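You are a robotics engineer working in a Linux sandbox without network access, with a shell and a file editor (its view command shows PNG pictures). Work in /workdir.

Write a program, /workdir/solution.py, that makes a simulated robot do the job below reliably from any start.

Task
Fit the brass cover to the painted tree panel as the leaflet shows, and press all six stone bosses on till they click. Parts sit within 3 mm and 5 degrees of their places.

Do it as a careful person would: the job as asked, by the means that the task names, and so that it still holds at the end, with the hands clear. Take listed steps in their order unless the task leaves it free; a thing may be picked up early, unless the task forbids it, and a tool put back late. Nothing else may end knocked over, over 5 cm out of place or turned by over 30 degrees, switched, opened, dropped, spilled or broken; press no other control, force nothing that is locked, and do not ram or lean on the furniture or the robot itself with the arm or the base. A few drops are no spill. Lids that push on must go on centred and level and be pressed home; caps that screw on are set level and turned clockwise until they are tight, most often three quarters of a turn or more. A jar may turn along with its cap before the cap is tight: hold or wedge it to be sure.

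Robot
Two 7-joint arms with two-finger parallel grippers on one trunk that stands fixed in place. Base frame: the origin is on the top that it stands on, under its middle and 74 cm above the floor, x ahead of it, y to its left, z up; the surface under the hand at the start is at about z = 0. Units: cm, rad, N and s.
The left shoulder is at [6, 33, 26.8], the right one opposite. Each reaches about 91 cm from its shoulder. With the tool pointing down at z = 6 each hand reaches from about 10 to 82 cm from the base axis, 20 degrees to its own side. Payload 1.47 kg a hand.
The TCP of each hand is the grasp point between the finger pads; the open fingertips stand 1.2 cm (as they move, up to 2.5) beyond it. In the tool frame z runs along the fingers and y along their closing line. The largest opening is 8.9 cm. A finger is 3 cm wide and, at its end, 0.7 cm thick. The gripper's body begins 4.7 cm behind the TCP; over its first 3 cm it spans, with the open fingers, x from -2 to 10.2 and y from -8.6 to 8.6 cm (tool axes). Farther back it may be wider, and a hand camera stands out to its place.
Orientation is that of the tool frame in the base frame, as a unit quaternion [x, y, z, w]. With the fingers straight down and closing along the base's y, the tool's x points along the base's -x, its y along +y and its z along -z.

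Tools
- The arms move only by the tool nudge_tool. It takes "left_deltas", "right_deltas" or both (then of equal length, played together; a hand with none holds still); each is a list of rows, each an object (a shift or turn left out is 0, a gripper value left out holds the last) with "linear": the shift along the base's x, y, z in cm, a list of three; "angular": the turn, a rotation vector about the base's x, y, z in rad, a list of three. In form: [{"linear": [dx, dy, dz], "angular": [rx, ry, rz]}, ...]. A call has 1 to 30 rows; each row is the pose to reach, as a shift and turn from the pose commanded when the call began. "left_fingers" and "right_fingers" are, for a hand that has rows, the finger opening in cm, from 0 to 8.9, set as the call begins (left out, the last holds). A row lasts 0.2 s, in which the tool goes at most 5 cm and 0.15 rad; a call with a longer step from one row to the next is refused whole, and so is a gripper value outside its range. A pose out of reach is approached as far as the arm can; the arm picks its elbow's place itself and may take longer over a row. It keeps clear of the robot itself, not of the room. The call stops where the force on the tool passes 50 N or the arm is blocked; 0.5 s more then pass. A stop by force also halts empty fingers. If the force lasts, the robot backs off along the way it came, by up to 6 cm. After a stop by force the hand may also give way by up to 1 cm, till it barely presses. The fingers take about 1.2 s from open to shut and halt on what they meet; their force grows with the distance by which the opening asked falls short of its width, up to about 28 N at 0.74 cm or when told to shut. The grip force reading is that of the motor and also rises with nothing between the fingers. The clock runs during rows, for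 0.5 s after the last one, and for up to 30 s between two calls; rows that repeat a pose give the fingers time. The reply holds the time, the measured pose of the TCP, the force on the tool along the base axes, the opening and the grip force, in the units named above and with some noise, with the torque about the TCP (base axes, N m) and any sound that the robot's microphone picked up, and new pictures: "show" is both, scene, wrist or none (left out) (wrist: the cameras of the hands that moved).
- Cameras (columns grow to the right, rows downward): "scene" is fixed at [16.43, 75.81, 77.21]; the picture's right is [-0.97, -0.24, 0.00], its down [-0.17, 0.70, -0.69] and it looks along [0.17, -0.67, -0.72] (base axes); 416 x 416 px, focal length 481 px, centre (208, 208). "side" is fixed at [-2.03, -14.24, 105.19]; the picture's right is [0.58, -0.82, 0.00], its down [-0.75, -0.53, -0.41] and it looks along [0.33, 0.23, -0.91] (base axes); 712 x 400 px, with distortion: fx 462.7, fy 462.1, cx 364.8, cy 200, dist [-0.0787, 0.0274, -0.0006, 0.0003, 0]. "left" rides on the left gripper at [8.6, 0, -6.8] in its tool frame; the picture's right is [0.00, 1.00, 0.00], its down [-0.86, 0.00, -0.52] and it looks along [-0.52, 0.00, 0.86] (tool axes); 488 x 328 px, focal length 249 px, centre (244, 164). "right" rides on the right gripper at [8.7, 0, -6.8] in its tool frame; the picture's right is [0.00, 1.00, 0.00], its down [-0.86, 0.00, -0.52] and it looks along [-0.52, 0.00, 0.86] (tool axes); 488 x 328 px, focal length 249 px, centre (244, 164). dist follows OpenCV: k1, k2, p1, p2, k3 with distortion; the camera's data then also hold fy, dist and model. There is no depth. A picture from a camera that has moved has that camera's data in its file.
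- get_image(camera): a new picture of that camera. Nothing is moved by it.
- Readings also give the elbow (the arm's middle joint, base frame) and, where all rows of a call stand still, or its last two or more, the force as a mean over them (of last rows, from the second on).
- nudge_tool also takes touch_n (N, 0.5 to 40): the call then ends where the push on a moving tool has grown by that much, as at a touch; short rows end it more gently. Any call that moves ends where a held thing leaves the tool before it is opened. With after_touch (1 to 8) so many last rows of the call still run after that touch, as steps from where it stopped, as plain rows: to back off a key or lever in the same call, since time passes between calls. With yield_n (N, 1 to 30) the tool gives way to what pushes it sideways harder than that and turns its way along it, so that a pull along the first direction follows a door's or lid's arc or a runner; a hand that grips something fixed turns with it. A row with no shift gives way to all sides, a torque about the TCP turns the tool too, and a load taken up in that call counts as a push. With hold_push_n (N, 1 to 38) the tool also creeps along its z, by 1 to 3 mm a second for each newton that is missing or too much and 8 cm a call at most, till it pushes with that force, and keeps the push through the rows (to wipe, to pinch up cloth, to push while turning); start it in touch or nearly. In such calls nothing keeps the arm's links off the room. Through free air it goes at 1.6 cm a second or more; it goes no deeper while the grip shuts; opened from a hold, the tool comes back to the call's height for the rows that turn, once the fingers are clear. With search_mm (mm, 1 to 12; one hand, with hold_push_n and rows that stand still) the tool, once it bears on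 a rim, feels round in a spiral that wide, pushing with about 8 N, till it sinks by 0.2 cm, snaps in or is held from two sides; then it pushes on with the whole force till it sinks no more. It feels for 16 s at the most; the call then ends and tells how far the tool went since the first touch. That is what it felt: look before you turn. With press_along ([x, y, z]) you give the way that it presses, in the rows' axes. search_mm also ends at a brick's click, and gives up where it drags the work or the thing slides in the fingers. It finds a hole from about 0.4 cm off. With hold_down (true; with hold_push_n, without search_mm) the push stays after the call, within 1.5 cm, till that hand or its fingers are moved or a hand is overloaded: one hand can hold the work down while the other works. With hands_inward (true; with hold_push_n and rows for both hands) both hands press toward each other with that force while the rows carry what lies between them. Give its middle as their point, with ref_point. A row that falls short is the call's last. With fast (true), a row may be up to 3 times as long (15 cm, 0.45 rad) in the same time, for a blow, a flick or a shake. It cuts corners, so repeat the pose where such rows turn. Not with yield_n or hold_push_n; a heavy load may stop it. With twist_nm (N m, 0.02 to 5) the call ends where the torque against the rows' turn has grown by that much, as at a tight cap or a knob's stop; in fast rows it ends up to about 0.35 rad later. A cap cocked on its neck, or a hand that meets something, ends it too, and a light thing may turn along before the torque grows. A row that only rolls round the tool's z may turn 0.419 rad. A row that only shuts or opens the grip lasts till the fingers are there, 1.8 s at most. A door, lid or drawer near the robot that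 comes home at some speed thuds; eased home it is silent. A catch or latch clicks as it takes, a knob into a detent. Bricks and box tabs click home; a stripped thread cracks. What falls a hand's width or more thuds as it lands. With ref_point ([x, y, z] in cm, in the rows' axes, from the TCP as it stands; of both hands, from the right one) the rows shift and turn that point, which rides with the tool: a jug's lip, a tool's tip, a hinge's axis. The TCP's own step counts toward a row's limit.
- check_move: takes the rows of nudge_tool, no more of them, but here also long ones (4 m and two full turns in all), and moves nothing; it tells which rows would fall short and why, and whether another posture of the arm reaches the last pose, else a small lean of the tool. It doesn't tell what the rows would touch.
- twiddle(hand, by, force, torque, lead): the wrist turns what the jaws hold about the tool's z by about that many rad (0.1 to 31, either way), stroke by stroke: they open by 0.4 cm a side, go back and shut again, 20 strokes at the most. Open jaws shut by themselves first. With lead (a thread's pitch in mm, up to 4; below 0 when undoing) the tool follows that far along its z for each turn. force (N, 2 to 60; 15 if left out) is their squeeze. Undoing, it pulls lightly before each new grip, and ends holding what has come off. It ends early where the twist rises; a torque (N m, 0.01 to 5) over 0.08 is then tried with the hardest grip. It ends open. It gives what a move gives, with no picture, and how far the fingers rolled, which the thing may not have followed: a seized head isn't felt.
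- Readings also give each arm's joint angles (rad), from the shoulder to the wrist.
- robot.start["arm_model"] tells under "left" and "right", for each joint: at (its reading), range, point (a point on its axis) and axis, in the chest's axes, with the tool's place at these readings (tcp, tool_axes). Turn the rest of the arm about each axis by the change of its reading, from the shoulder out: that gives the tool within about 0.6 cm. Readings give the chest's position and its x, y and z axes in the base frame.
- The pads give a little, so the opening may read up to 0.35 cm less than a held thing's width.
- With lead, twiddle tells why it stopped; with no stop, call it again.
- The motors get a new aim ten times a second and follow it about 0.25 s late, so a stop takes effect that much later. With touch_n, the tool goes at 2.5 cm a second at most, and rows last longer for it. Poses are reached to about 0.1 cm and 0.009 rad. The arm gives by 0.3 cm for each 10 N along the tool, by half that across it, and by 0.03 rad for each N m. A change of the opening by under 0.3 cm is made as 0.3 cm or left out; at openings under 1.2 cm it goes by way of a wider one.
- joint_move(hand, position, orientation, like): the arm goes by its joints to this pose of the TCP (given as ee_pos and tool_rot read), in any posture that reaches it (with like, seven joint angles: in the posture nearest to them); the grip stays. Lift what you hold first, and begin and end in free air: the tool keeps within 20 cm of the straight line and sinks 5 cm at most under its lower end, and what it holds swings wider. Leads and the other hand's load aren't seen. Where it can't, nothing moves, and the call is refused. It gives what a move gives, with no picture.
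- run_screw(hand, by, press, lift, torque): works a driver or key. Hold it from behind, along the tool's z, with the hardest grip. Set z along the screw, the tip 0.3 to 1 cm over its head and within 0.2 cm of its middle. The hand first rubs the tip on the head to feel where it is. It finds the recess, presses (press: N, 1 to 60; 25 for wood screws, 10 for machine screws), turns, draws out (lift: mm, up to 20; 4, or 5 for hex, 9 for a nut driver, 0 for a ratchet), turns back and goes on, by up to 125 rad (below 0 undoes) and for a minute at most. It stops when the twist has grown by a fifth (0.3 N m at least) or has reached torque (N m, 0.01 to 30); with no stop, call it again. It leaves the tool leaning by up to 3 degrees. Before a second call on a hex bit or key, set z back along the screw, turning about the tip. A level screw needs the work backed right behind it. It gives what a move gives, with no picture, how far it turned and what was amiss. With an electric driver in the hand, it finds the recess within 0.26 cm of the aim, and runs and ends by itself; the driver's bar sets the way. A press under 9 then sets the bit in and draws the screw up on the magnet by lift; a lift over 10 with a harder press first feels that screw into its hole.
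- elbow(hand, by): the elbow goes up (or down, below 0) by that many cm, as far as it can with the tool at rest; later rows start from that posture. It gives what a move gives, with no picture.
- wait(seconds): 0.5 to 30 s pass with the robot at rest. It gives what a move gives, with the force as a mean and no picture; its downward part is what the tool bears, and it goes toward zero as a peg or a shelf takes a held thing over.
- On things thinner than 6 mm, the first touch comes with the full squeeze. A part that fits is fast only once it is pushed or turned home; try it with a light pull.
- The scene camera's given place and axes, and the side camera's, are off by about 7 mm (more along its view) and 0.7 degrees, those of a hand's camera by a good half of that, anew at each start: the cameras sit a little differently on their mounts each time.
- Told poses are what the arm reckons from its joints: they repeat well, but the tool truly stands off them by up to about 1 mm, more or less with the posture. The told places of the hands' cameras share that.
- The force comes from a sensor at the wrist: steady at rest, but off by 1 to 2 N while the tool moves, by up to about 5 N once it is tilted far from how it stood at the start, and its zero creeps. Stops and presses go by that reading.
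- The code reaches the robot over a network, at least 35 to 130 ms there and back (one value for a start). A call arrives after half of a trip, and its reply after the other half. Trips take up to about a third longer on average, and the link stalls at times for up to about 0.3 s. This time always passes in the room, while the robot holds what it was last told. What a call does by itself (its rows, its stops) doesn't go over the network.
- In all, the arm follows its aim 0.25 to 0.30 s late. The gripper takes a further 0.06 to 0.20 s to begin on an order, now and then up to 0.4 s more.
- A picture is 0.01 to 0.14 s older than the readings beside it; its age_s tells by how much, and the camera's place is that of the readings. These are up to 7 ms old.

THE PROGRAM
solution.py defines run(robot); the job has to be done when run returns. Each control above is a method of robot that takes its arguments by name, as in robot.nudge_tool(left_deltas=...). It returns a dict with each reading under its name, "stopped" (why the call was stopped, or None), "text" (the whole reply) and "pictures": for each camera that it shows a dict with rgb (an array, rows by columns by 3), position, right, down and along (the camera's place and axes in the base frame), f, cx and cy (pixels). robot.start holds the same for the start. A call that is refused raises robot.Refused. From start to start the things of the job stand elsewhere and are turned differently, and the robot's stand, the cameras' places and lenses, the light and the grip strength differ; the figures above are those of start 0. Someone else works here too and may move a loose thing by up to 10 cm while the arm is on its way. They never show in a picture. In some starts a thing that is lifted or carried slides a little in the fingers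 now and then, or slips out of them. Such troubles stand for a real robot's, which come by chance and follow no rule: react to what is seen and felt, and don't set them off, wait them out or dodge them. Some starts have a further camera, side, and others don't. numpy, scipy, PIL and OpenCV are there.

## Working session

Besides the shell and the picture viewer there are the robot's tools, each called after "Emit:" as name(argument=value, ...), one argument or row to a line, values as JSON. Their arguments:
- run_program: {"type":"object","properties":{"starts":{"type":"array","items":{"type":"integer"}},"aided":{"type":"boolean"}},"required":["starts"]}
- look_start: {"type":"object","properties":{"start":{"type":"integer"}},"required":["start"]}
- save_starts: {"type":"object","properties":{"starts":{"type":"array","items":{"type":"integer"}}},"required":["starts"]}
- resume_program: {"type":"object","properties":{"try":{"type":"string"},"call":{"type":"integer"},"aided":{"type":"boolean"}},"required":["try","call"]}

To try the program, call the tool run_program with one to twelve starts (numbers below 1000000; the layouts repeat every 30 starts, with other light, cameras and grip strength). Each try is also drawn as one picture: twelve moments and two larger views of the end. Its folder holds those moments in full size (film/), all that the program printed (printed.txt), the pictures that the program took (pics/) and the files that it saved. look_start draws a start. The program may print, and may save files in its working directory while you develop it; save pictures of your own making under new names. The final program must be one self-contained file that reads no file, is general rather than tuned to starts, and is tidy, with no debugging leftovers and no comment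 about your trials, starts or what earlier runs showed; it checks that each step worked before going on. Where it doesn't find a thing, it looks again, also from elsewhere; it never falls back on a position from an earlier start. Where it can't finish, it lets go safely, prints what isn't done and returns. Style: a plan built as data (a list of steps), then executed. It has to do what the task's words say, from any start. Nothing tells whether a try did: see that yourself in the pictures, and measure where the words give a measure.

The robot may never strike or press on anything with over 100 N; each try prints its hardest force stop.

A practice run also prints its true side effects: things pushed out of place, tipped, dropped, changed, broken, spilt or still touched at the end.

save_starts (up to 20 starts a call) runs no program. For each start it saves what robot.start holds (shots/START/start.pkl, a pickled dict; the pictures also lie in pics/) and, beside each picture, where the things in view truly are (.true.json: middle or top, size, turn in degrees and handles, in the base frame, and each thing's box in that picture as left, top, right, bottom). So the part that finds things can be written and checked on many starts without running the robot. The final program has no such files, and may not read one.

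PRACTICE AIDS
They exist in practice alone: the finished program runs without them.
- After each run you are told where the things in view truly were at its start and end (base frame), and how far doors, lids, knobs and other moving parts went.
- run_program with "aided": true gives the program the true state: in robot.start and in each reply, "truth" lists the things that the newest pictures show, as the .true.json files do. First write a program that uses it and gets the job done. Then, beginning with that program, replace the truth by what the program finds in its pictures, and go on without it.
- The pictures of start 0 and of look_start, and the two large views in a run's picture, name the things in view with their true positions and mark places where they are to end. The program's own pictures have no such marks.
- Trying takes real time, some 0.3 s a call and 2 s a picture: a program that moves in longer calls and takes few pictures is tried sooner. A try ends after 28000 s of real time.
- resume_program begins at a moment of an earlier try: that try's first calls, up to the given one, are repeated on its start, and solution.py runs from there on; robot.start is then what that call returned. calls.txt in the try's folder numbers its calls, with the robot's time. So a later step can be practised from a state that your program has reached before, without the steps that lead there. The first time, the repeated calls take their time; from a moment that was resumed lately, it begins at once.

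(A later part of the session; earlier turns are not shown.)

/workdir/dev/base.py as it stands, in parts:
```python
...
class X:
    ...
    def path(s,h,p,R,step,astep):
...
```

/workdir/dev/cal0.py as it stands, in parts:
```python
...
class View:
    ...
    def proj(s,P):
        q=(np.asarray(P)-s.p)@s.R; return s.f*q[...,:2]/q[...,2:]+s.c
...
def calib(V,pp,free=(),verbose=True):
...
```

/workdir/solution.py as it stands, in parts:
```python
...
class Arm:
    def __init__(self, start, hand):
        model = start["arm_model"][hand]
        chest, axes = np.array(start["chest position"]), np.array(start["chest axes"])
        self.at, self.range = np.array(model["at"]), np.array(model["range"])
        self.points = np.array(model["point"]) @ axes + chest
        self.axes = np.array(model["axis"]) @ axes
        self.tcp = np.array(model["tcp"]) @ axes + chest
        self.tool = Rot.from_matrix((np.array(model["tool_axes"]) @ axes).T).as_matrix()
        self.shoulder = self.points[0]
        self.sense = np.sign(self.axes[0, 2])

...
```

View /workdir/v.png

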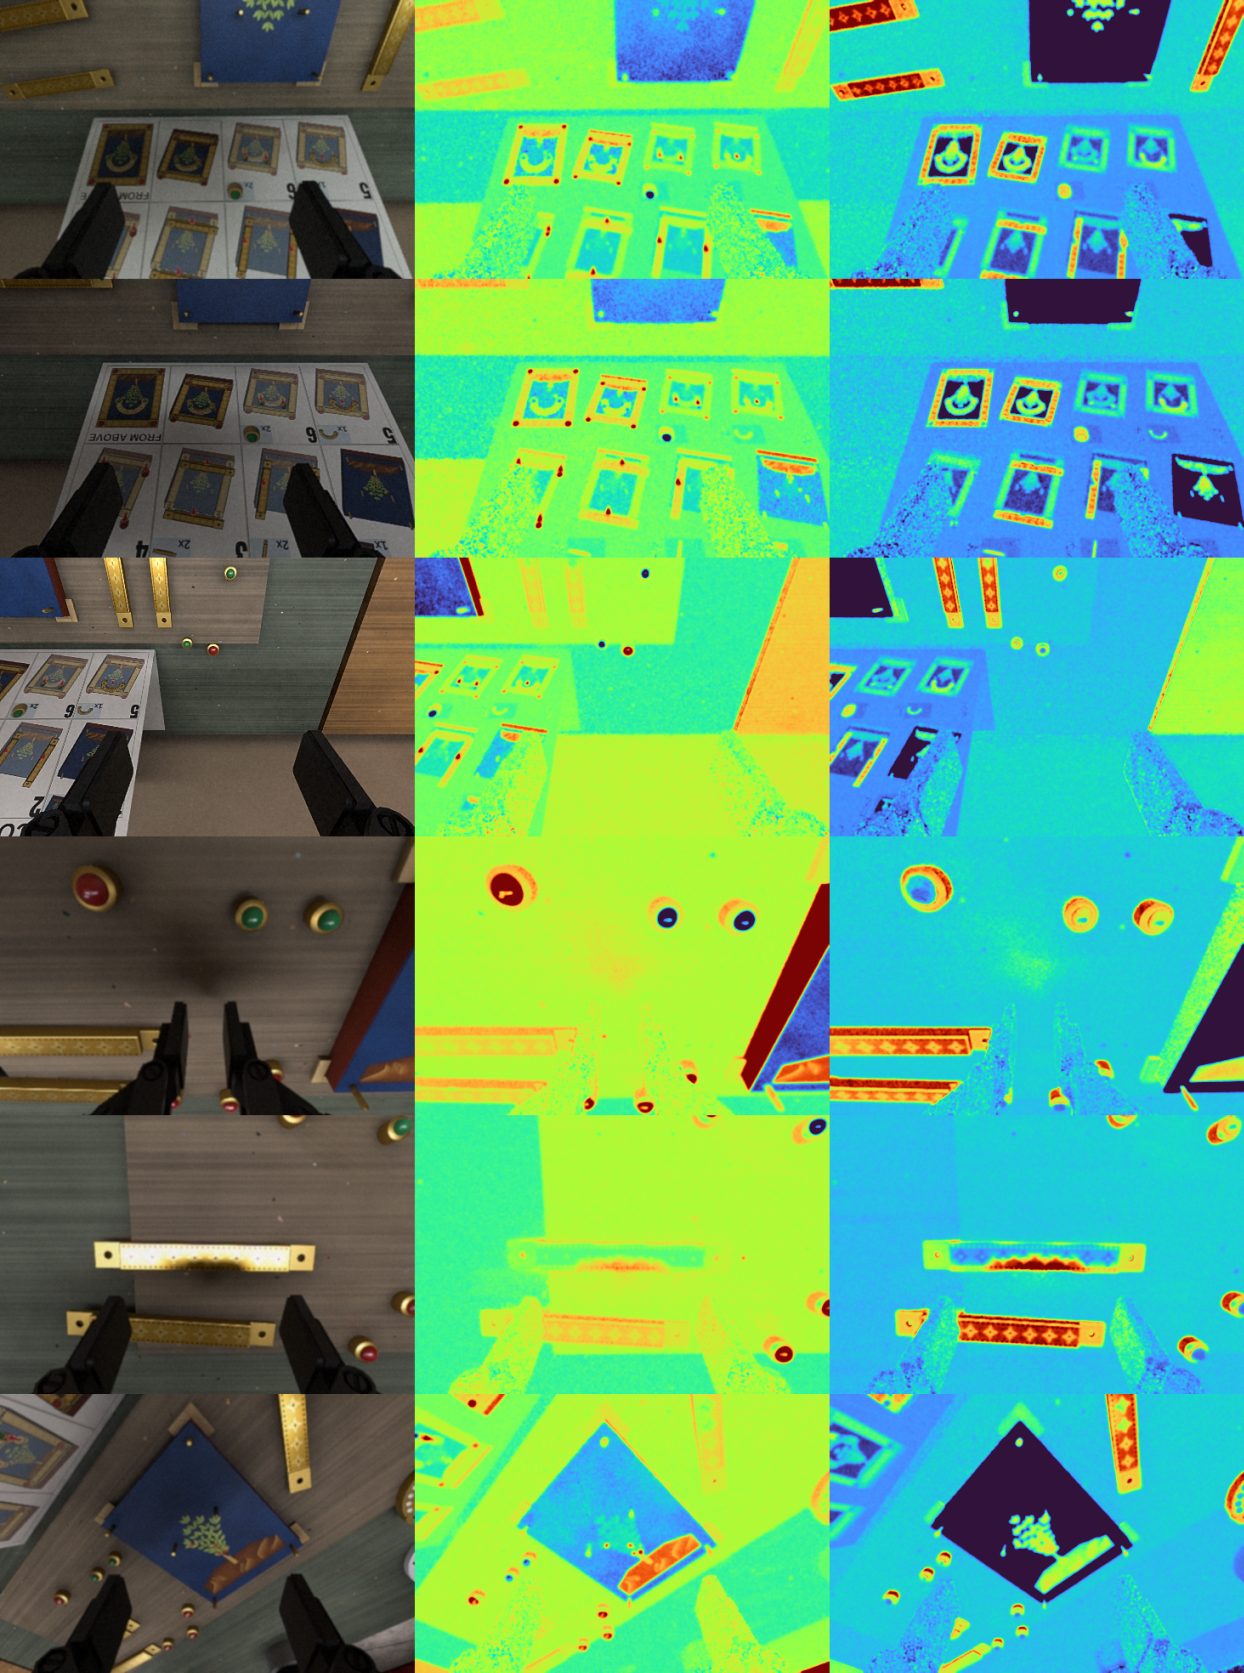

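```bash
cd /workdir
cat > dev/dims.py <<'E'
import sys; sys.path.insert(0,'dev')
from cal0 import *
np.set_printoptions(suppress=True,linewidth=160)
S=pickle.load(open('runs/004_start10/shots.pkl','rb'))
mount={}
for h in('right','left'):
    V=[View(s['pic']) for s in S if s['tag']=='cal' and s['hand']==h]
    x,M=calib(V,[35.9,-10,0,3.6],()); mount[h]=x
def ortho(s,c,z,half,k,yaw=0):
    v=View(s['pic']); v.mount(mount[s['hand']])
    z=z+mount[s['hand']][9]-3.6
    a=np.arange(-half[0],half[0],1/k)+.5/k; b=np.arange(-half[1],half[1],1/k)+.5/k
    A,B=np.meshgrid(a,-b); cs,sn=np.cos(np.radians(yaw)),np.sin(np.radians(yaw))
    P=np.stack([c[0]+cs*A-sn*B,c[1]+sn*A+cs*B,0*A+z],-1); uv=v.proj(P).astype(np.float32)
    im=cv2.remap(s['pic']['rgb'][:,:,::-1].copy(),uv[...,0],uv[...,1],cv2.INTER_CUBIC)
    im=(255*(im/255.)**0.7).astype(np.uint8)
    for i in range(-int(half[0]),int(half[0])+1):
        for j in range(-int(half[1]),int(half[1])+1): cv2.circle(im,(int((i+half[0])*k),int((j+half[1])*k)),1,(255,255,0),-1)
    return im
tag=lambda t:[s for s in S if s['tag']==t]
a=ortho(tag('arch')[0],(21.43,-33.1),2.4,(5,3.5),70,-70)
b=ortho(tag('short')[0],(39.13,-25.5),2.4,(9,2),70,-27)
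r=ortho(tag('red')[1],(43.45,16),2.5,(2,3.5),70)
p=ortho(tag('cal')[4],mount['right'][6:8],5.7,(11.5,9),30)
top=np.hstack([a,r]); W=1260
pad=lambda i:np.pad(i,((0,0),(0,W-i.shape[1]),(0,0)))
cv2.imwrite('v.png',np.vstack([pad(top),pad(b),pad(p)]))
E
python3 dev/dims.py
```

```text
mount [ 0.32  0.1  -0.41] [-0.152  0.011 -0.403] panel [35.929 -9.887  0.004  3.667] extra [0. 0. 0. 0.] med 0.154
mount [-0.27  0.05  0.54] [ 0.158 -0.153 -1.088] panel [35.96  -9.789 -0.005  3.447] extra [0. 0. 0. 0.] med 0.133
```

View /workdir/v.png

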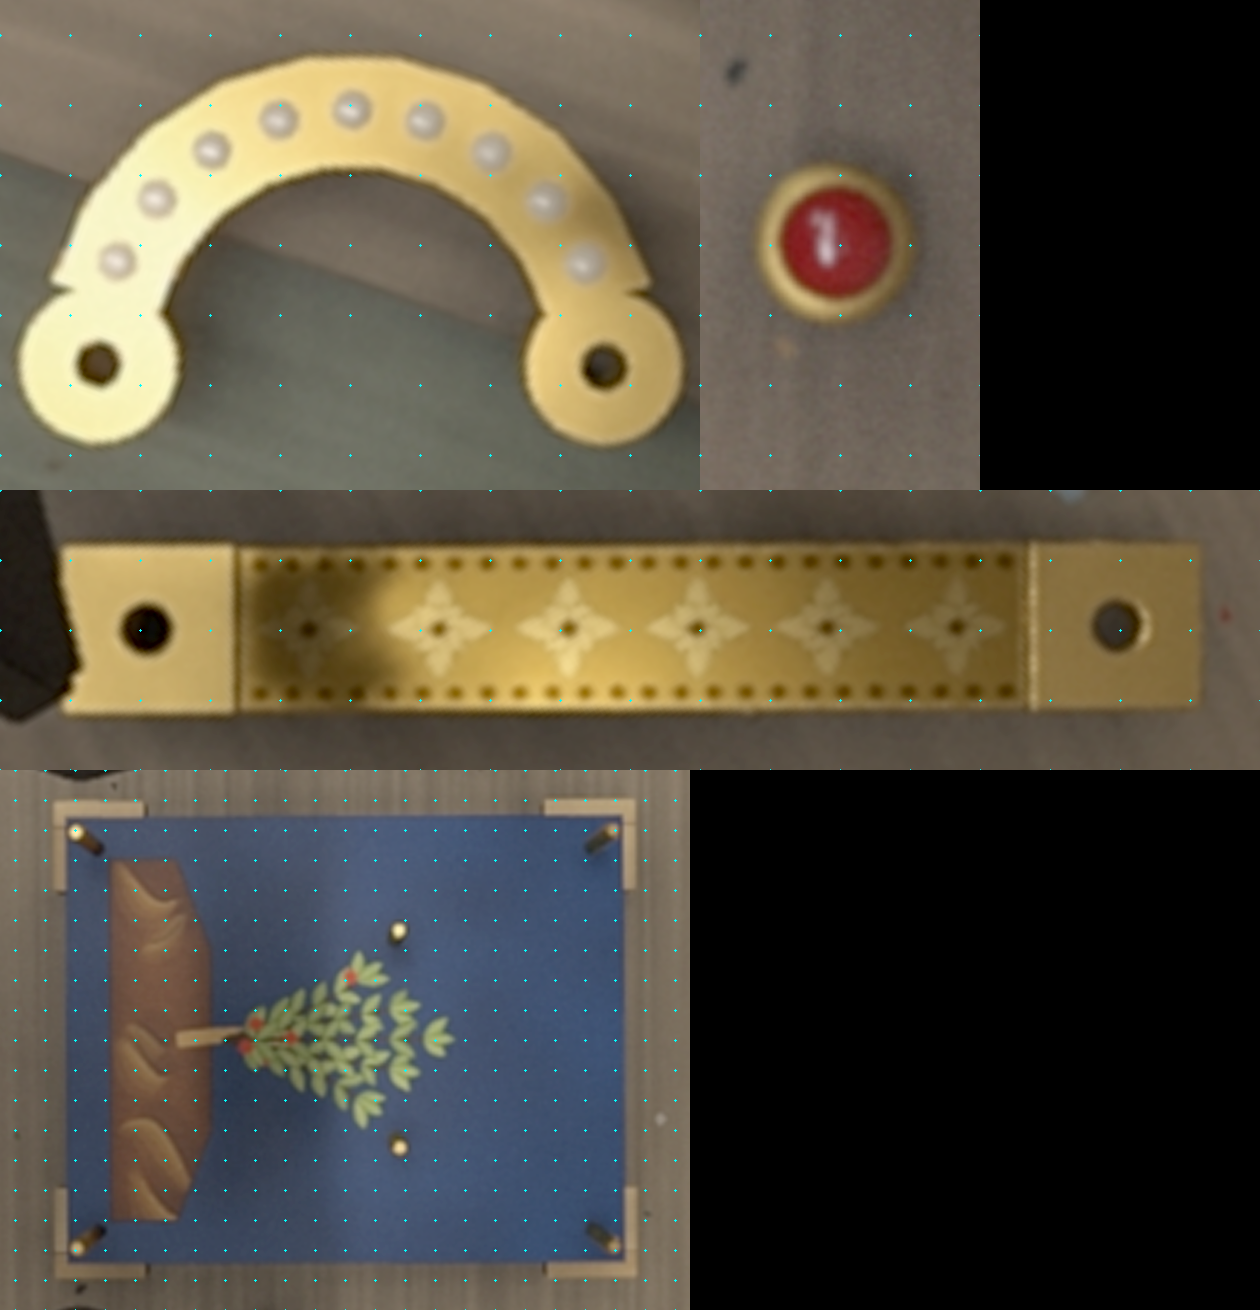

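```bash
cd /workdir
mkdir -p src; cat > src/00_geometry.py <<'E'
"""Fit the brass cover to the painted tree panel and press the six stone bosses on.

Each hand calibrates its camera on the panel's edges. Parts are found by laying their
outlines over the hand cameras' pictures. A part that lies tipped or awkwardly is first
set down flat on the board. Lengths are in cm, forces in N, poses are 4 x 4 matrices.
"""
import itertools
from dataclasses import dataclass

import cv2
import numpy as np
from scipy.ndimage import map_coordinates
from scipy.optimize import least_squares
from scipy.spatial.transform import Rotation


# ---------------------------------------------------------------- poses and shapes

X, Y, Z = np.eye(3)


def pose(rotation=np.eye(3), position=(0, 0, 0)):
    matrix = np.eye(4)
    matrix[:3, :3], matrix[:3, 3] = rotation, position
    return matrix


def shift(x=0.0, y=0.0, z=0.0):
    return pose(position=(x, y, z))


def turn(axis, degrees):
    return pose(Rotation.from_rotvec(unit(axis) * np.radians(degrees)).as_matrix())


def twist(vector):
    """The small motion given by three shifts and a rotation vector."""
    return pose(Rotation.from_rotvec(vector[3:]).as_matrix(), vector[:3])


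def placed(matrix, position):
    return pose(matrix[:3, :3], position)


def inverse(matrix):
    return np.linalg.inv(matrix)


def apply(matrix, points):
    """Points moved by one pose, or by each of a stack of poses."""
    return np.asarray(points) @ np.swapaxes(matrix[..., :3, :3], -1, -2) + matrix[..., None, :3, 3]


def unit(vector):
    return np.asarray(vector, float) / np.linalg.norm(vector)


def wrap(angle):
    return (angle + np.pi) % (2 * np.pi) - np.pi


def angle_between(a, b):
    return np.degrees(np.arccos(np.clip(unit(a) @ unit(b), -1, 1)))


def tilt_of(matrix):
    return angle_between(matrix[:3, 2], Z)


def distance(a, b):
    return np.linalg.norm(a[:3, 3] - b[:3, 3])


def rotation_between(a, b):
    """The rotation vector, in base axes, that turns pose a into pose b."""
    return Rotation.from_matrix(b[:3, :3] @ a[:3, :3].T).as_rotvec()


def righted(matrix, degrees=None):
    """The pose turned about its own origin towards upright, by so much or all the way."""
    axis = np.cross(matrix[:3, 2], Z)
    axis = axis if np.linalg.norm(axis) > 1e-6 else matrix[:3, 1]
    return placed(turn(axis, tilt_of(matrix) if degrees is None else degrees) @ matrix, matrix[:3, 3])


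def ramp(values, low, high):
    return np.clip((values - low) / (high - low), 0, 1)


def box(xs, ys, zs):
    return np.array(list(itertools.product(xs, ys, zs)), float)


def ring(radius, z, x=0.0, y=0.0, count=24):
    angles = np.linspace(0, 2 * np.pi, count, endpoint=False)
    return np.column_stack([x + radius * np.cos(angles), y + radius * np.sin(angles), np.full(count, z)])


def drum(radius, zs, x=0.0, y=0.0):
    return np.vstack([ring(radius, z, x, y) for z in zs])


def lattice(xs, ys, zs, pitch):
    """Points that fill a box."""
    return box(*(np.linspace(a, b, int(np.ceil(abs(b - a) / pitch)) + 1) for a, b in (xs, ys, zs)))


# ---------------------------------------------------------------- the kit

BOARD_TOP, PANEL_TOP, PIN_TOP = 1.2, 3.6, 5.7
BOARD_HALF, PANEL_HALF = (15.0, 40.0), (10.1, 8.1)
CORNER_PINS = [(8.9, 6.9), (8.9, -6.9), (-8.9, 6.9), (-8.9, -6.9)]
ARCH_PINS = [(1.8, 3.6), (1.8, -3.6)]
PLATE = 1.2
COLLAR = 1.3
LEAFLET_HALF_WIDTH, LEAFLET_DEPTH, LEAFLET_HEIGHT = 21.0, 19.3, 26.5


@dataclass(eq=False)
class Kind:
    """A kind of part: convex brass pieces about its origin, with z up as it is fitted."""
    name: str
    form: str
    pieces: list
    half_length: float
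    stone: np.ndarray = None
    colour: str = None

    def __post_init__(self):
        self.solids = self.pieces + ([] if self.stone is None else [self.stone])
        self.vertices = np.vstack(self.solids)
        between = [(a + (b - a) * np.linspace(0, 1, 21)[:, None])
                   for piece in self.pieces if self.form == "strip" for a, b in zip(piece[:4], piece[4:])]
        self.points = np.vstack([self.vertices] + between)


def strip(name, half, laps):
    across = (-1.2, 1.2)
    body = box((2.4 - half, half - 2.4), across, (-PLATE / 2, PLATE / 2))
    return Kind(name, "strip", [body, box((-half, half), across, laps)], half)


def arch():
    faces = (-PLATE / 2, PLATE / 2)
    angles = np.radians(np.linspace(-76, 76, 10))
    band = [np.array([(r * np.cos(a), r * np.sin(a), z) for a in ends for r in (2.87, 4.38) for z in faces])
            for ends in zip(angles, angles[1:])]
    return Kind("brass arch", "arch", band + [drum(1.1, faces, y=y) for _, y in ARCH_PINS], 4.7)


def boss(colour, radius):
    collar = np.vstack([drum(radius, (-COLLAR / 2, COLLAR / 2 - 0.12)), ring(radius - 0.12, COLLAR / 2)])
    dome = np.vstack([ring(0.7 * radius * np.cos(a), COLLAR / 2 + 0.6 * np.sin(a))
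                      for a in np.radians([0, 25, 50, 75])])
    return Kind(colour + " stone boss", "boss", [collar], radius, dome, colour)


LONG_STRIP = strip("long brass strip", 10.1, (-PLATE / 2, 0))
SHORT_STRIP = strip("short brass strip", 8.1, (0, PLATE / 2))
ARCH = arch()
RED_BOSS, GREEN_BOSS = boss("red", 1.15), boss("green", 0.95)
PEARL_ANGLES = np.radians(np.linspace(-67, 67, 9))


@dataclass(eq=False)
class Part:
    kind: Kind
    pose: np.ndarray
    misfit: float = 0.0

    def solids(self):
        return [apply(self.pose, solid) for solid in self.kind.solids]


# ---------------------------------------------------------------- the gripper

DOWN = pose(np.diag([-1.0, 1.0, -1.0]))
WIDE_OPEN = 8.9


def fingertip(opening):
    """How far the fingertips stand beyond the TCP."""
    return np.interp(opening, [0, 1.5, 2.2, 3, 4, 6, 8.9], [2.45, 2.55, 2.54, 2.49, 2.42, 2.12, 1.22])


def finger_boxes(opening):
    """Extents of the fingertips, the fingers and their knuckles in the tool frame."""
    tip, half = fingertip(opening), opening / 2
    sections = [(1.5, 0.7, tip - 1.8, tip), (1.6, 1.25, tip - 3.8, tip - 1.8), (1.8, 2.3, -4.7, tip - 3.8)]
    return [((-x, x), (side * half, side * (half + thick)), (back, front))
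            for side in (1, -1) for x, thick, back, front in sections]


def gripper_points(opening):
    """Points on the fingers, the gripper's body and the camera, in the tool frame."""
    fingers = [lattice(*extents, 0.5 if extents[2][1] > 1 else 1.1) for extents in finger_boxes(opening)]
    reach = min(8.6, opening / 2 + 4.8)
    body = [lattice((-2.2, 2.2), (-reach, reach), (-7.7, -4.7), 1.6),
            lattice((2.2, 11), (-3, 3), (-10, -4.7), 2.2)]
    return np.vstack(fingers + body + [ring(4.8, z, count=12) for z in (-9, -12, -16, -20)])
E
cat > src/10_vision.py <<'E'


# ---------------------------------------------------------------- pictures

class View:
    """A hand camera's picture, with maps of how much each pixel looks like each material."""

    def __init__(self, picture, tool, opening, mount):
        axes = np.column_stack([picture["right"], picture["down"], picture["along"]])
        self.told = pose(Rotation.from_matrix(axes).as_matrix(), picture["position"])
        self.camera = self.told @ mount
        self.tool = tool
        self.lens = np.array([[picture["f"], 0, picture["cx"] - 0.5],
                              [0, picture["f"], picture["cy"] - 0.5], [0, 0, 1]])
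        self.rgb = cv2.GaussianBlur(picture["rgb"].astype(np.float32), (0, 0), 0.7)
        self.shape = self.rgb.shape[:2]
        red, green, blue = np.log(self.rgb + 6).transpose(2, 0, 1)
        warm, yellow = red - green, green - blue
        glare = ramp(self.rgb[..., 0], 200, 240)
        brass = ramp(yellow, 0.33, 0.5) * ramp(warm, -0.06, 0.04) * ramp(warm, 0.52, 0.42)
        self.yellow = yellow
        self.stone = {"red": ramp(warm, 0.45, 0.7) * ramp(yellow, 0.55, 0.35),
                      "green": ramp(warm, -0.2, -0.4) * ramp(yellow, 0.05, 0.2)}
        rim = np.maximum(ramp(yellow, 0.33, 0.5), ramp(warm, 0.35, 0.5))
        near_stone = cv2.dilate(cv2.erode(sum(self.stone.values()), np.ones((2, 2))), np.ones((5, 5)))
        self.part = np.clip(brass + glare + sum(self.stone.values()) + rim * near_stone, 0, 1)
        self.blue = ramp(yellow, -0.1, -0.25) * ramp(warm, 0, -0.15)
        self.paper = ramp(np.hypot(warm, yellow), 0.13, 0.08)
        links = [np.vstack([box(*knuckle), box((-2, 2), (0.5 * side, 6.5 * side), (-4.7,))])
                 for knuckle, side in zip(finger_boxes(opening)[2::3], (1, -1))]
        fingers = [apply(tool, solid) for solid in [box(*e) for e in finger_boxes(opening)] + links]
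        self.fingers = fingers

    def project(self, points):
        local = (np.asarray(points) - self.camera[:3, 3]) @ self.camera[:3, :3]
        pixels = local @ self.lens.T
        return pixels[..., :2] / np.maximum(pixels[..., 2:], 0.5)

    def homography(self, origin, first, second):
        """From coordinates along two vectors of a plane to pixels."""
        plane = np.column_stack([first, second, origin - self.camera[:3, 3]])
        return self.lens @ self.camera[:3, :3].T @ plane

    def on_level(self, pixels, height):
        rays = np.column_stack([pixels, np.ones(len(pixels))]) @ inverse(self.lens).T @ self.camera[:3, :3].T
        return self.camera[:3, 3] + rays * (height - self.camera[2, 3]) / rays[:, 2:]

    def sample(self, image, pixels):
        return map_coordinates(image, [pixels[..., 1], pixels[..., 0]], order=1, mode="nearest")

    def inside(self, pixels, border=1):
        return ((pixels > border) & (pixels < np.array(self.shape[::-1]) - 1 - border)).all(-1)

    def cover(self, solids, margin=0):
        """The pixels that convex solids cover."""
        canvas = np.zeros(self.shape, np.uint8)
        for solid in solids:
            ahead = (solid - self.camera[:3, 3]) @ self.camera[:3, 2] > 1
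            if ahead.sum() > 2:
                fill(canvas, self.project(solid[ahead]))
        size = 2 * margin + 1
        return cv2.dilate(canvas, cv2.getStructuringElement(cv2.MORPH_ELLIPSE, (size, size))) > 0

    def behind_fingers(self):
        return self.cover(self.fingers, 3)


def fill(canvas, pixels, value=255):
    hull = cv2.convexHull(np.round(np.clip(pixels, -2e4, 2e4) * 16).astype(np.int32))
    cv2.fillConvexPoly(canvas, hull, value, shift=4)


# ---------------------------------------------------------------- the panel and the cameras' mounts

PANEL_CORNERS = np.array([(x * PANEL_HALF[0], y * PANEL_HALF[1], PANEL_TOP)
                          for x, y in ((1, 1), (-1, 1), (-1, -1), (1, -1))])


def level_pose(x, y, yaw):
    return shift(x, y) @ turn(Z, np.degrees(yaw))


def spot_panel(view):
    """The panel's rough pose, with x from the painted ground to the tree's top, or None."""
    contours, _ = cv2.findContours((view.blue > 0.5).astype(np.uint8), cv2.RETR_EXTERNAL, cv2.CHAIN_APPROX_SIMPLE)
    for contour in sorted(contours, key=cv2.contourArea, reverse=True)[:3]:
        outline = view.on_level(contour[:, 0], PANEL_TOP)[:, :2]
        centre, size, angle = cv2.minAreaRect(outline.astype(np.float32))
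        if np.abs(np.sort(size)[::-1] - 2 * np.array(PANEL_HALF)).max() < 2:
            yaw = np.radians(angle + (90 if size[0] < size[1] else 0))
            ends = [level_pose(*centre, yaw + half_turn) for half_turn in (0, np.pi)]
            sky = lattice((5, 7.5), (-5, 5), (PANEL_TOP, PANEL_TOP), 1)
            return max(ends, key=lambda end: view.sample(view.blue, view.project(apply(end, sky))).mean())
    return None


def panel_edge_points(view, panel, reach):
    """Pixels where the blue face ends, near its expected edges, and the edge that each is on."""
    corners = apply(panel, PANEL_CORNERS)
    blueness, hidden = view.rgb[..., 2] - view.rgb[..., 0], view.behind_fingers().astype(np.float32)
    offsets, span = np.arange(-reach - 3, reach + 3.01, 0.25), 24
    edges, pixels = [], []
    for edge, (a, b) in enumerate(zip(corners, np.roll(corners, -1, 0))):
        line = view.project(a + (b - a) * np.linspace(0.03, 0.97, 50)[:, None])
        along = unit(line[-1] - line[0])
        outward = np.array([along[1], -along[0]])
        outward *= np.sign(outward @ (line[25] - view.project(corners.mean(0))))
        probes = line[:, None] + offsets[:, None] * outward
        profiles = np.mean([view.sample(blueness, probes + k * along) for k in (-1, 0, 1)], 0)
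        usable = view.inside(probes).all(1) & (view.sample(hidden, probes).max(1) == 0)
        for point, profile in zip(line[usable], profiles[usable]):
            k = np.argmax(profile[:-span] - profile[span:])
            high, low = profile[k], profile[k + span]
            if high > 10 and low < 0:
                depth = 0.25 * (ramp(profile[k:k + span + 1], low, high).sum() - 0.5)
                edges.append(edge)
                pixels.append(point + (offsets[k] + depth) * outward)
    return np.array(edges, int), np.array(pixels).reshape(-1, 2)


def calibrate(views, panel):
    """The camera's mount and the panel's pose that fit all views, and the misfit in pixels."""
    def misses(values, found):
        corners = apply(level_pose(*values[6:]), PANEL_CORNERS)
        gaps = [values[:6] / [0.5, 0.5, 0.8, 0.01, 0.01, 0.01]]
        for view, (edges, pixels) in zip(views, found):
            view.camera = view.told @ twist(values[:6])
            ends = view.project(corners)
            along = (np.roll(ends, -1, 0) - ends)[edges]
            away = pixels - ends[edges]
            gaps.append((away[:, 0] * along[:, 1] - away[:, 1] * along[:, 0]) / np.hypot(*along.T))
        return np.concatenate(gaps)

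    values = np.r_[np.zeros(6), panel[:2, 3], np.arctan2(panel[1, 0], panel[0, 0])]
    for reach in (20, 6, 2):
        found = [panel_edge_points(view, level_pose(*values[6:]), reach) for view in views]
        values = least_squares(misses, values, loss="soft_l1", f_scale=0.3, x_scale="jac", args=(found,)).x
        gaps = misses(values, found)
    misfit = np.median(np.abs(gaps)) if len(gaps) > 60 * len(views) else np.inf
    return twist(values[:6]), level_pose(*values[6:]), misfit


# ---------------------------------------------------------------- fitting outlines

class Patch:
    """The piece of a view round a part, to compare with the part's drawn outline."""
    FINE = 3

    def __init__(self, view, kind, guess, ignored, blur):
        self.view, self.kind = view, kind
        pixels = view.project(apply(guess, kind.vertices))
        self.scale = view.lens[0, 0] / distance(view.camera, guess)
        self.step = max(1, int(blur * self.scale / 1.2))
        self.blur = max(0.8, blur * self.scale / self.step)
        border = 1.2 * self.scale + 3 * blur * self.scale
        self.low = np.maximum(pixels.min(0) - border, 0).astype(int)
        high = np.minimum(pixels.max(0) + border, view.shape[::-1]).astype(int)
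        self.size = (high - self.low) // self.step
        self.usable = self.size.min() > 4
        if self.usable:
            self.weight = (self.crop((~ignored).astype(np.float32)) > 0.99).astype(np.float32)
            maps = [view.part] + ([view.stone[kind.colour]] if kind.colour else [])
            self.seen = self.soften([self.crop(image) for image in maps])

    def crop(self, image):
        (x, y), (right, bottom) = self.low, self.low + self.size * self.step
        return cv2.resize(image[y:bottom, x:right], tuple(self.size), interpolation=cv2.INTER_AREA)

    def soften(self, layers):
        return np.array([cv2.GaussianBlur(layer * self.weight, (0, 0), self.blur) for layer in layers])

    def draw(self, matrix):
        def outline(solid):
            pixels = self.view.project(apply(matrix, solid))
            return (pixels - self.low + 0.5) * self.FINE / self.step - 0.5

        layers = [np.zeros(self.size[::-1] * self.FINE, np.uint8) for _ in self.seen]
        for solid in self.kind.solids:
            fill(layers[0], outline(solid))
        if self.kind.colour:
            fill(layers[1], outline(self.kind.stone))
            if (self.view.camera[:3, 3] - matrix[:3, 3]) @ matrix[:3, 2] < COLLAR / 2:
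                fill(layers[1], outline(self.kind.pieces[0]), 0)
        return self.soften([cv2.resize(layer, tuple(self.size), interpolation=cv2.INTER_AREA) / np.float32(255)
                            for layer in layers])

    def misfit(self, matrix):
        """The share of the outline's area that the picture contradicts in or just round it."""
        drawn = self.draw(matrix)
        size = 2 * int(0.35 * self.scale / self.step) + 3
        near = cv2.dilate((drawn[0] > 0.5).astype(np.uint8), np.ones((size, size)))
        return ((drawn - self.seen) ** 2 * near).sum(), drawn[0].sum()


def patches_round(kind, guess, views, ignored, blur):
    patches = [Patch(view, kind, guess, mask, blur) for view, mask in zip(views, ignored)]
    return [patch for patch in patches if patch.usable]


def misfit_of(patches, matrix):
    wrong, area = np.sum([(0, 0)] + [patch.misfit(matrix) for patch in patches], 0)
    return wrong / area if area > 5 else 1.0


def fit_outline(kind, guess, views, ignored, spread, blurs=(0.25, 0.08), rounds=5):
    """The pose near guess whose outline fits the views best.

    spread says how far it may stray along and about each of the part's own axes.
    """
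    lever = max(kind.half_length, 1.0)
    free = [k for k in range(6) if spread[k] > 0]
    values = np.zeros(6)
    for blur in blurs:
        patches = patches_round(kind, guess @ twist(values), views, ignored, blur)
        if not patches:
            return Part(kind, guess, 1.0)
        steps = np.diag(blur * np.array([1, 1, 1, 1 / min(lever, 2.5), 1 / lever, 1 / lever]))[free]
        prior = np.r_[1 / np.array(spread, float)[free] ** 2, 1 / 0.06 ** 2]
        for _ in range(rounds):
            normal, pull = np.diag(prior), -prior * np.r_[values[free], 0]
            for patch in patches:
                drawn = patch.draw(guess @ twist(values))
                slopes = [(patch.draw(guess @ twist(values + s)) - patch.draw(guess @ twist(values - s)))
                          / (2 * s.sum()) for s in steps]
                swell = np.hypot(*np.gradient(drawn, axis=(1, 2))) * patch.scale / patch.step
                columns = np.reshape(slopes + [swell], (len(free) + 1, -1))
                normal += columns @ columns.T
                pull += columns @ (patch.seen - drawn).ravel()
            change = np.linalg.solve(normal, pull)[:-1]
            size = np.abs(change / steps.sum(1)).max()
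            values[free] += change / max(1, size / 2.5)
            if size < 0.1:
                break
    return Part(kind, guess @ twist(values), misfit_of(patches, guess @ twist(values)))


def loose_spread(kind):
    return (1, 1, 1, 0.5, 0.5, 0 if kind.form == "boss" else 0.5)


def pearls_show(part, views):
    """Whether the arch's upper face is the one with the pearls."""
    def dots(angles):
        lift = np.sign(part.pose[2, 2]) * (PLATE / 2 + 0.08)
        return apply(part.pose, np.column_stack([3.6 * np.cos(angles), 3.6 * np.sin(angles), 0 * angles + lift]))

    contrasts = []
    for view in views:
        pearls, gaps = view.project(dots(PEARL_ANGLES)), view.project(dots(PEARL_ANGLES[1:] - 0.146))
        between = view.sample(view.yellow, gaps)
        contrasts.append(np.median(between) - np.median(view.sample(view.yellow, pearls)))
    return max(contrasts) > 0.1


def recognise(kind, rough, views, ignored):
    """The full pose of a part that lies near the level pose rough, whichever way up it is."""
    if kind.form == "boss":
        middle = fit_outline(kind, rough, views, ignored, (1, 1, 1, 0, 0, 0), (0.4, 0.2)).pose @ shift(z=0.15)
        leans = [turn(Z, yaw) @ turn(Y, tilt) for tilt, count in ((0, 1), (40, 6), (90, 10), (135, 8), (180, 1))
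                 for yaw in np.arange(count) * 360 / count]
        guesses = [middle @ lean @ shift(z=-0.15) for lean in leans]
        patches = patches_round(kind, middle, views, ignored, 0.15)
        guesses = sorted(guesses, key=lambda guess: misfit_of(patches, guess))[:3]
    else:
        guesses = [rough @ turn(X, roll) for roll in ((0, 180, 90, -90) if kind.form == "strip" else (0,))]
    fits = [fit_outline(kind, guess, views, ignored, loose_spread(kind), (0.4, 0.15)) for guess in guesses]
    best = min(fits, key=lambda part: part.misfit)
    best = fit_outline(kind, best.pose, views, ignored, loose_spread(kind), (0.08,))
    if kind.form == "arch" and not pearls_show(best, views):
        best.pose = best.pose @ turn(X, 180)
    return best
E
cat > src/20_room.py <<'E'


# ---------------------------------------------------------------- the room

CELL = 0.25
GRID_ORIGIN, GRID_SHAPE = np.array([-10.0, -85.0]), (640, 370)
SHOULDERS = {"left": (6.0, 33.0), "right": (6.0, -33.0)}
TABLE = ((-45.0, 37.0), (-62.0, 56.0))


def cells_of(points):
    return (np.asarray(points)[..., :2] - GRID_ORIGIN) / CELL


def grid_points():
    rows, columns = np.indices(GRID_SHAPE)
    return np.stack([columns * CELL + GRID_ORIGIN[0], rows * CELL + GRID_ORIGIN[1], 0.0 * rows], -1)


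def footprint(solids):
    canvas = np.zeros(GRID_SHAPE, np.uint8)
    for solid in solids:
        fill(canvas, cells_of(solid))
    return canvas > 0


def grown(image, radius):
    size = 2 * int(round(radius / CELL)) + 1
    return cv2.dilate(image.astype(np.float32), cv2.getStructuringElement(cv2.MORPH_ELLIPSE, (size, size)))


def look_up(image, points):
    cells = np.round(cells_of(points)).astype(int)
    return image[np.clip(cells[..., 1], 0, GRID_SHAPE[0] - 1), np.clip(cells[..., 0], 0, GRID_SHAPE[1] - 1)]


def tent(leaflet):
    """The leaflet as a solid; its pose is at the middle of its front foot."""
    across = (-LEAFLET_HALF_WIDTH, LEAFLET_HALF_WIDTH)
    return apply(leaflet, np.vstack([box((0, LEAFLET_DEPTH), across, (0,)),
                                     box((LEAFLET_DEPTH / 2,), across, (LEAFLET_HEIGHT,))]))


def spot_leaflet(views, panel):
    """The pose of the leaflet behind the board that covers the most white paper, or None."""
    ups, acrosses = np.linspace(0.01, 0.35, 8), np.linspace(-1, 1, 29) * (LEAFLET_HALF_WIDTH - 0.3)
    face = np.array([(up * LEAFLET_DEPTH / 2, y, up * LEAFLET_HEIGHT) for up in ups for y in acrosses])
    surround = np.vstack([face[:29] - (1.2, 0, 0.3), face[::29] - 1.2 * Y, face[28::29] + 1.2 * Y])
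    border = np.vstack([face[:29], face[::29], face[28::29]])
    options = np.array([panel @ shift(x, y) for x in np.arange(12, 26, 0.5) for y in np.arange(-20, 20, 0.5)])
    scores = np.zeros(len(options))
    for view in views:
        paper = np.where(view.behind_fingers(), 0, view.paper)
        inner, outer = (view.project(apply(options, points)) for points in (border, surround))
        step = view.sample(paper, inner) - view.sample(paper, outer)
        scores += (step * (view.inside(inner) & view.inside(outer))).sum(1)
    return options[scores.argmax()] if scores.max() > 15 else None


class Room:
    """What stands where, as heights over a grid of the table."""

    def __init__(self, panel, leaflet):
        self.panel, self.leaflet = panel, leaflet
        self.fitted = []
        self.loose = np.zeros(GRID_SHAPE, np.float32)
        self.outlines = np.zeros(GRID_SHAPE, np.float32)
        self.floors = np.zeros(GRID_SHAPE, np.float32)
        (x, y), grid = PANEL_HALF, grid_points()
        self.slab = apply(panel, box((-x, x), (-y, y), (BOARD_TOP, PANEL_TOP)))
        self.cleats = [apply(panel, box((a * (x - 2.8), a * (x + 1.0)), (b * (y - 2.8), b * (y + 1.0)), (1.2, 1.9)))
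                       for a in (1, -1) for b in (1, -1)]
        self.pins = [apply(panel, drum(0.25, (PANEL_TOP, PIN_TOP), *pin)) for pin in CORNER_PINS + ARCH_PINS]
        self.bases = [drum(r, zs, *at) for at in SHOULDERS.values() for r, zs in ((6.5, (0, 1.5)), (5.5, (0, 33)))]
        self.post = drum(6.5, (0, 60))
        local = apply(inverse(panel), grid)
        self.on_board = (np.abs(local[..., :2]) < BOARD_HALF).all(-1)
        self.on_panel = footprint([self.slab])
        self.on_table = np.all([(local[..., k] > low) & (local[..., k] < high)
                                for k, (low, high) in enumerate(TABLE)], 0)
        self.ground = np.where(self.on_panel, PANEL_TOP, BOARD_TOP * self.on_board)
        front = apply(inverse(leaflet), grid)
        slope = LEAFLET_HEIGHT * (1 - np.abs(2 * front[..., 0] / LEAFLET_DEPTH - 1))
        self.tall = np.where(np.abs(front[..., 1]) < LEAFLET_HALF_WIDTH + 0.5, np.maximum(slope, 0), 0)
        self.tall[(local[..., 0] > TABLE[0][1]) | (local[..., 1] < TABLE[1][0] - 8)] = 200
        self.tall[footprint([self.post])] = 60
        self.for_links = grown(np.maximum(self.tall, self.ground), 6)
        self.update()

    def update(self):
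        """Rebuild the height maps, a tight one and one with room to spare."""
        heights = np.maximum(self.ground, grown(self.tall, 0.75))
        for solid in self.cleats + self.pins + self.bases + [s for part in self.fitted for s in part.solids()]:
            heights = np.maximum(heights, footprint([solid]) * solid[:, 2].max())
        heights = np.maximum(heights, self.loose)
        self.tight, self.roomy = heights, grown(heights, 0.75)

    def clutter(self, view, on_panel=False):
        """The pixels of a view in which no loose part can be made out."""
        solids = self.pins + [solid for part in self.fitted for solid in part.solids()]
        solids += self.bases + [self.post, tent(self.leaflet)] + self.cleats
        return view.behind_fingers() | view.cover(solids, 2)

    def carve(self, views, least=1, without=None):
        """Enter the loose things that all of the views agree on, where at least so many see."""
        layers = []
        for view in views:
            seen = view.part if without is None else view.part * ~view.cover(without.solids(), 3)
            clear = ~self.clutter(view)
            layers.append((seen, clear, clear & ~view.cover([self.slab])))
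        heights, outlines = np.zeros((2,) + GRID_SHAPE, np.float32)
        known = np.zeros(GRID_SHAPE, bool)
        for level in np.arange(0.5, 6.6, 0.6):
            least_seen, count = np.ones(GRID_SHAPE, np.float32), np.zeros(GRID_SHAPE)
            for view, (seen, clear, beside) in zip(views, layers):
                to_pixels = view.homography(np.r_[GRID_ORIGIN, level], CELL * X, CELL * Y)
                usable = (clear if level > PANEL_TOP else beside).astype(np.float32)
                value, valid = (cv2.warpPerspective(image, to_pixels, GRID_SHAPE[::-1],
                                                    flags=cv2.INTER_LINEAR | cv2.WARP_INVERSE_MAP)
                                for image in (seen.astype(np.float32), usable))
                rays = np.linalg.norm(grid_points()[..., :2] - view.camera[:2, 3], axis=-1)
                valid = (valid > 0.99) & (rays < 1.3 * (view.camera[2, 3] - level))
                least_seen = np.where(valid, np.minimum(least_seen, value), least_seen)
                count += valid
            counted = (count >= least) & self.on_table & (level > self.ground) & (level < self.ground + 2.0)
            known |= counted
            outlines = np.maximum(outlines, least_seen * counted)
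            heights[(least_seen > 0.5) & counted] = level + 0.7
        solid = cv2.morphologyEx((heights > 0).astype(np.uint8), cv2.MORPH_OPEN, np.ones((2, 2)))
        self.loose = np.where(known, heights * solid, self.loose)
        self.outlines = np.where(known, outlines, self.outlines)
        if without is not None:
            self.forget(without)
        self.update()

    def forget(self, part):
        kept = grown(footprint(part.solids()), 0.4) == 0
        self.loose, self.outlines = self.loose * kept, self.outlines * kept

    def find_loose(self, counts):
        """Level poses of the loose parts, as many of each kind as counts asks for, big ones first."""
        left, found = self.outlines.astype(np.float32), []
        kinds = [kind for kind in (LONG_STRIP, SHORT_STRIP, ARCH) for _ in range(counts.get(kind, 0))]
        for kind in kinds + [GREEN_BOSS] * (counts.get(RED_BOSS, 0) + counts.get(GREEN_BOSS, 0)):
            score, matrix = best_match(kind, left)
            if score > 0.55:
                matrix[2, 3] = look_up(self.ground, matrix[:3, 3]) + PLATE / 2
                found.append(Part(kind, matrix, 1 - score))
                left = left * (grown(footprint(found[-1].solids()), 0.75) == 0)
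        return found


def best_match(kind, outlines):
    """The level pose at which a kind's plan view best matches a map, and how well (1 at best)."""
    if not outlines.any():
        return 0.0, None
    half = int((kind.half_length + 2) / CELL)
    rows, columns = np.nonzero(outlines > 0.3) if outlines.max() > 0.3 else np.nonzero(outlines)
    area = np.pad(outlines[rows.min():rows.max() + 1, columns.min():columns.max() + 1], half)
    core = np.diag([1, 0.45, 1, 1]) if kind.form == "strip" else np.eye(4)
    best = (-1.0, None)
    for yaw in range(0, {"strip": 180, "arch": 360, "boss": 1}[kind.form], 3 if kind.form == "strip" else 6):
        inner, whole = np.zeros((2, 2 * half + 1, 2 * half + 1), np.uint8)
        for solid in kind.solids:
            fill(inner, apply(turn(Z, yaw) @ core, solid)[:, :2] / CELL + half, 1)
            fill(whole, apply(turn(Z, yaw), solid)[:, :2] / CELL + half, 1)
        rim = grown(whole, 1.5) - grown(whole, 0.5)
        template = (inner / inner.sum() - 1.5 * rim / rim.sum()).astype(np.float32)
        _, score, _, at = cv2.minMaxLoc(cv2.matchTemplate(area, template, cv2.TM_CCORR))
        if score > best[0]:
            position = (np.array(at) + (columns.min(), rows.min())) * CELL + GRID_ORIGIN
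            best = (score, shift(*position) @ turn(Z, yaw))
    return best


# ---------------------------------------------------------------- the arms

def spin(axis, angles):
    """Rotation matrices about one axis for an array of angles."""
    cross = np.cross(np.eye(3), unit(axis))
    return np.eye(3) + np.sin(angles)[:, None, None] * cross + (1 - np.cos(angles))[:, None, None] * (cross @ cross)


class Arm:
    """An arm's kinematics; all methods work on stacks of postures or poses."""

    def __init__(self, start, side):
        model = start["arm_model"][side]
        chest, axes = np.array(start["chest position"]), np.array(start["chest axes"])
        self.at, self.limits = np.array(model["at"]), np.array(model["range"])
        self.points, self.axes = np.array(model["point"]) @ axes + chest, np.array(model["axis"]) @ axes
        tool_axes = Rotation.from_matrix((np.array(model["tool_axes"]) @ axes).T).as_matrix()
        self.tool = pose(tool_axes, np.array(model["tcp"]) @ axes + chest)

    def forward(self, postures):
        """The tool's poses, and the joints' places and axes."""
        motion = np.tile(np.eye(4), (len(postures), 1, 1))
        points, axes = [], []
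        for joint, (point, axis) in enumerate(zip(self.points, self.axes)):
            points.append(motion[:, :3, :3] @ point + motion[:, :3, 3])
            axes.append(motion[:, :3, :3] @ axis)
            motion[:, :3, :3] = motion[:, :3, :3] @ spin(axis, postures[:, joint] - self.at[joint])
            motion[:, :3, 3] = points[-1] - motion[:, :3, :3] @ point
        return motion @ self.tool, np.stack(points, 1), np.stack(axes, 1)

    def solve(self, tools, seeds=None):
        """Postures with the elbow up for the tool's poses, and whether each is reached."""
        if seeds is None:
            wrist = tools[:, :3, 3] - 22 * tools[:, :3, 2] - self.points[0]
            bearing, level = np.arctan2(wrist[:, 1], wrist[:, 0]), tools @ DOWN
            yaw = np.arctan2(level[:, 1, 0] - level[:, 0, 1], level[:, 0, 0] + level[:, 1, 1])
            sense = np.sign(self.axes[0, 2])
            seeds = np.tile([0, 0, 0, 2.1, 0, 1.1, 0], (len(tools), 1))
            seeds[:, 0], seeds[:, 6] = sense * bearing, -sense * wrap(yaw - bearing - np.pi)
        postures = seeds.copy()
        for step in range(30):
            reached, points, axes = self.forward(postures)
            turns = Rotation.from_matrix(tools[:, :3, :3] @ reached[:, :3, :3].transpose(0, 2, 1)).as_rotvec()
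            miss = np.hstack([tools[:, :3, 3] - reached[:, :3, 3], 25 * turns])
            slopes = np.concatenate([np.cross(axes, reached[:, None, :3, 3] - points), 25 * axes], 2)
            relax = -postures * [0, 0, 0.3, 0, 0.15, 0, 0] * (step < 22)
            rest = miss - np.einsum("nj,njk->nk", relax, slopes)
            damped = slopes.transpose(0, 2, 1) @ slopes + 2 * np.eye(6)
            change = relax + (slopes @ np.linalg.solve(damped, rest[..., None]))[..., 0]
            change /= np.maximum(1, np.abs(change).max(1, keepdims=True) / 0.4)
            postures = np.clip(postures + change, self.limits[:, 0] + 0.12, self.limits[:, 1] - 0.12)
        return postures, (np.linalg.norm(miss, axis=1) < 0.1) & (postures[:, 3] > 0.45)

    def links(self, postures):
        """Points along the arm: from its foot to the elbow, then on to the fingers and the camera."""
        tools, points, _ = self.forward(postures)
        foot = points[:, 0] * (1, 1, 0.3)
        chain = [foot, points[:, 0], points[:, 3], points[:, 5], points[:, 6] - 9 * tools[:, :3, 2]]
        between = [a + (b - a) * share for a, b in zip(chain, chain[1:]) for share in (0, 0.33, 0.66)]
        hand = apply(tools, [(0, 0, -24), (0, 0, -17), (0, 0, -10), (6, 0, -8), (0, 0, -4)])
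        return np.concatenate([np.stack(between, 1), hand], 1)
E
```

```text
(no output)
```

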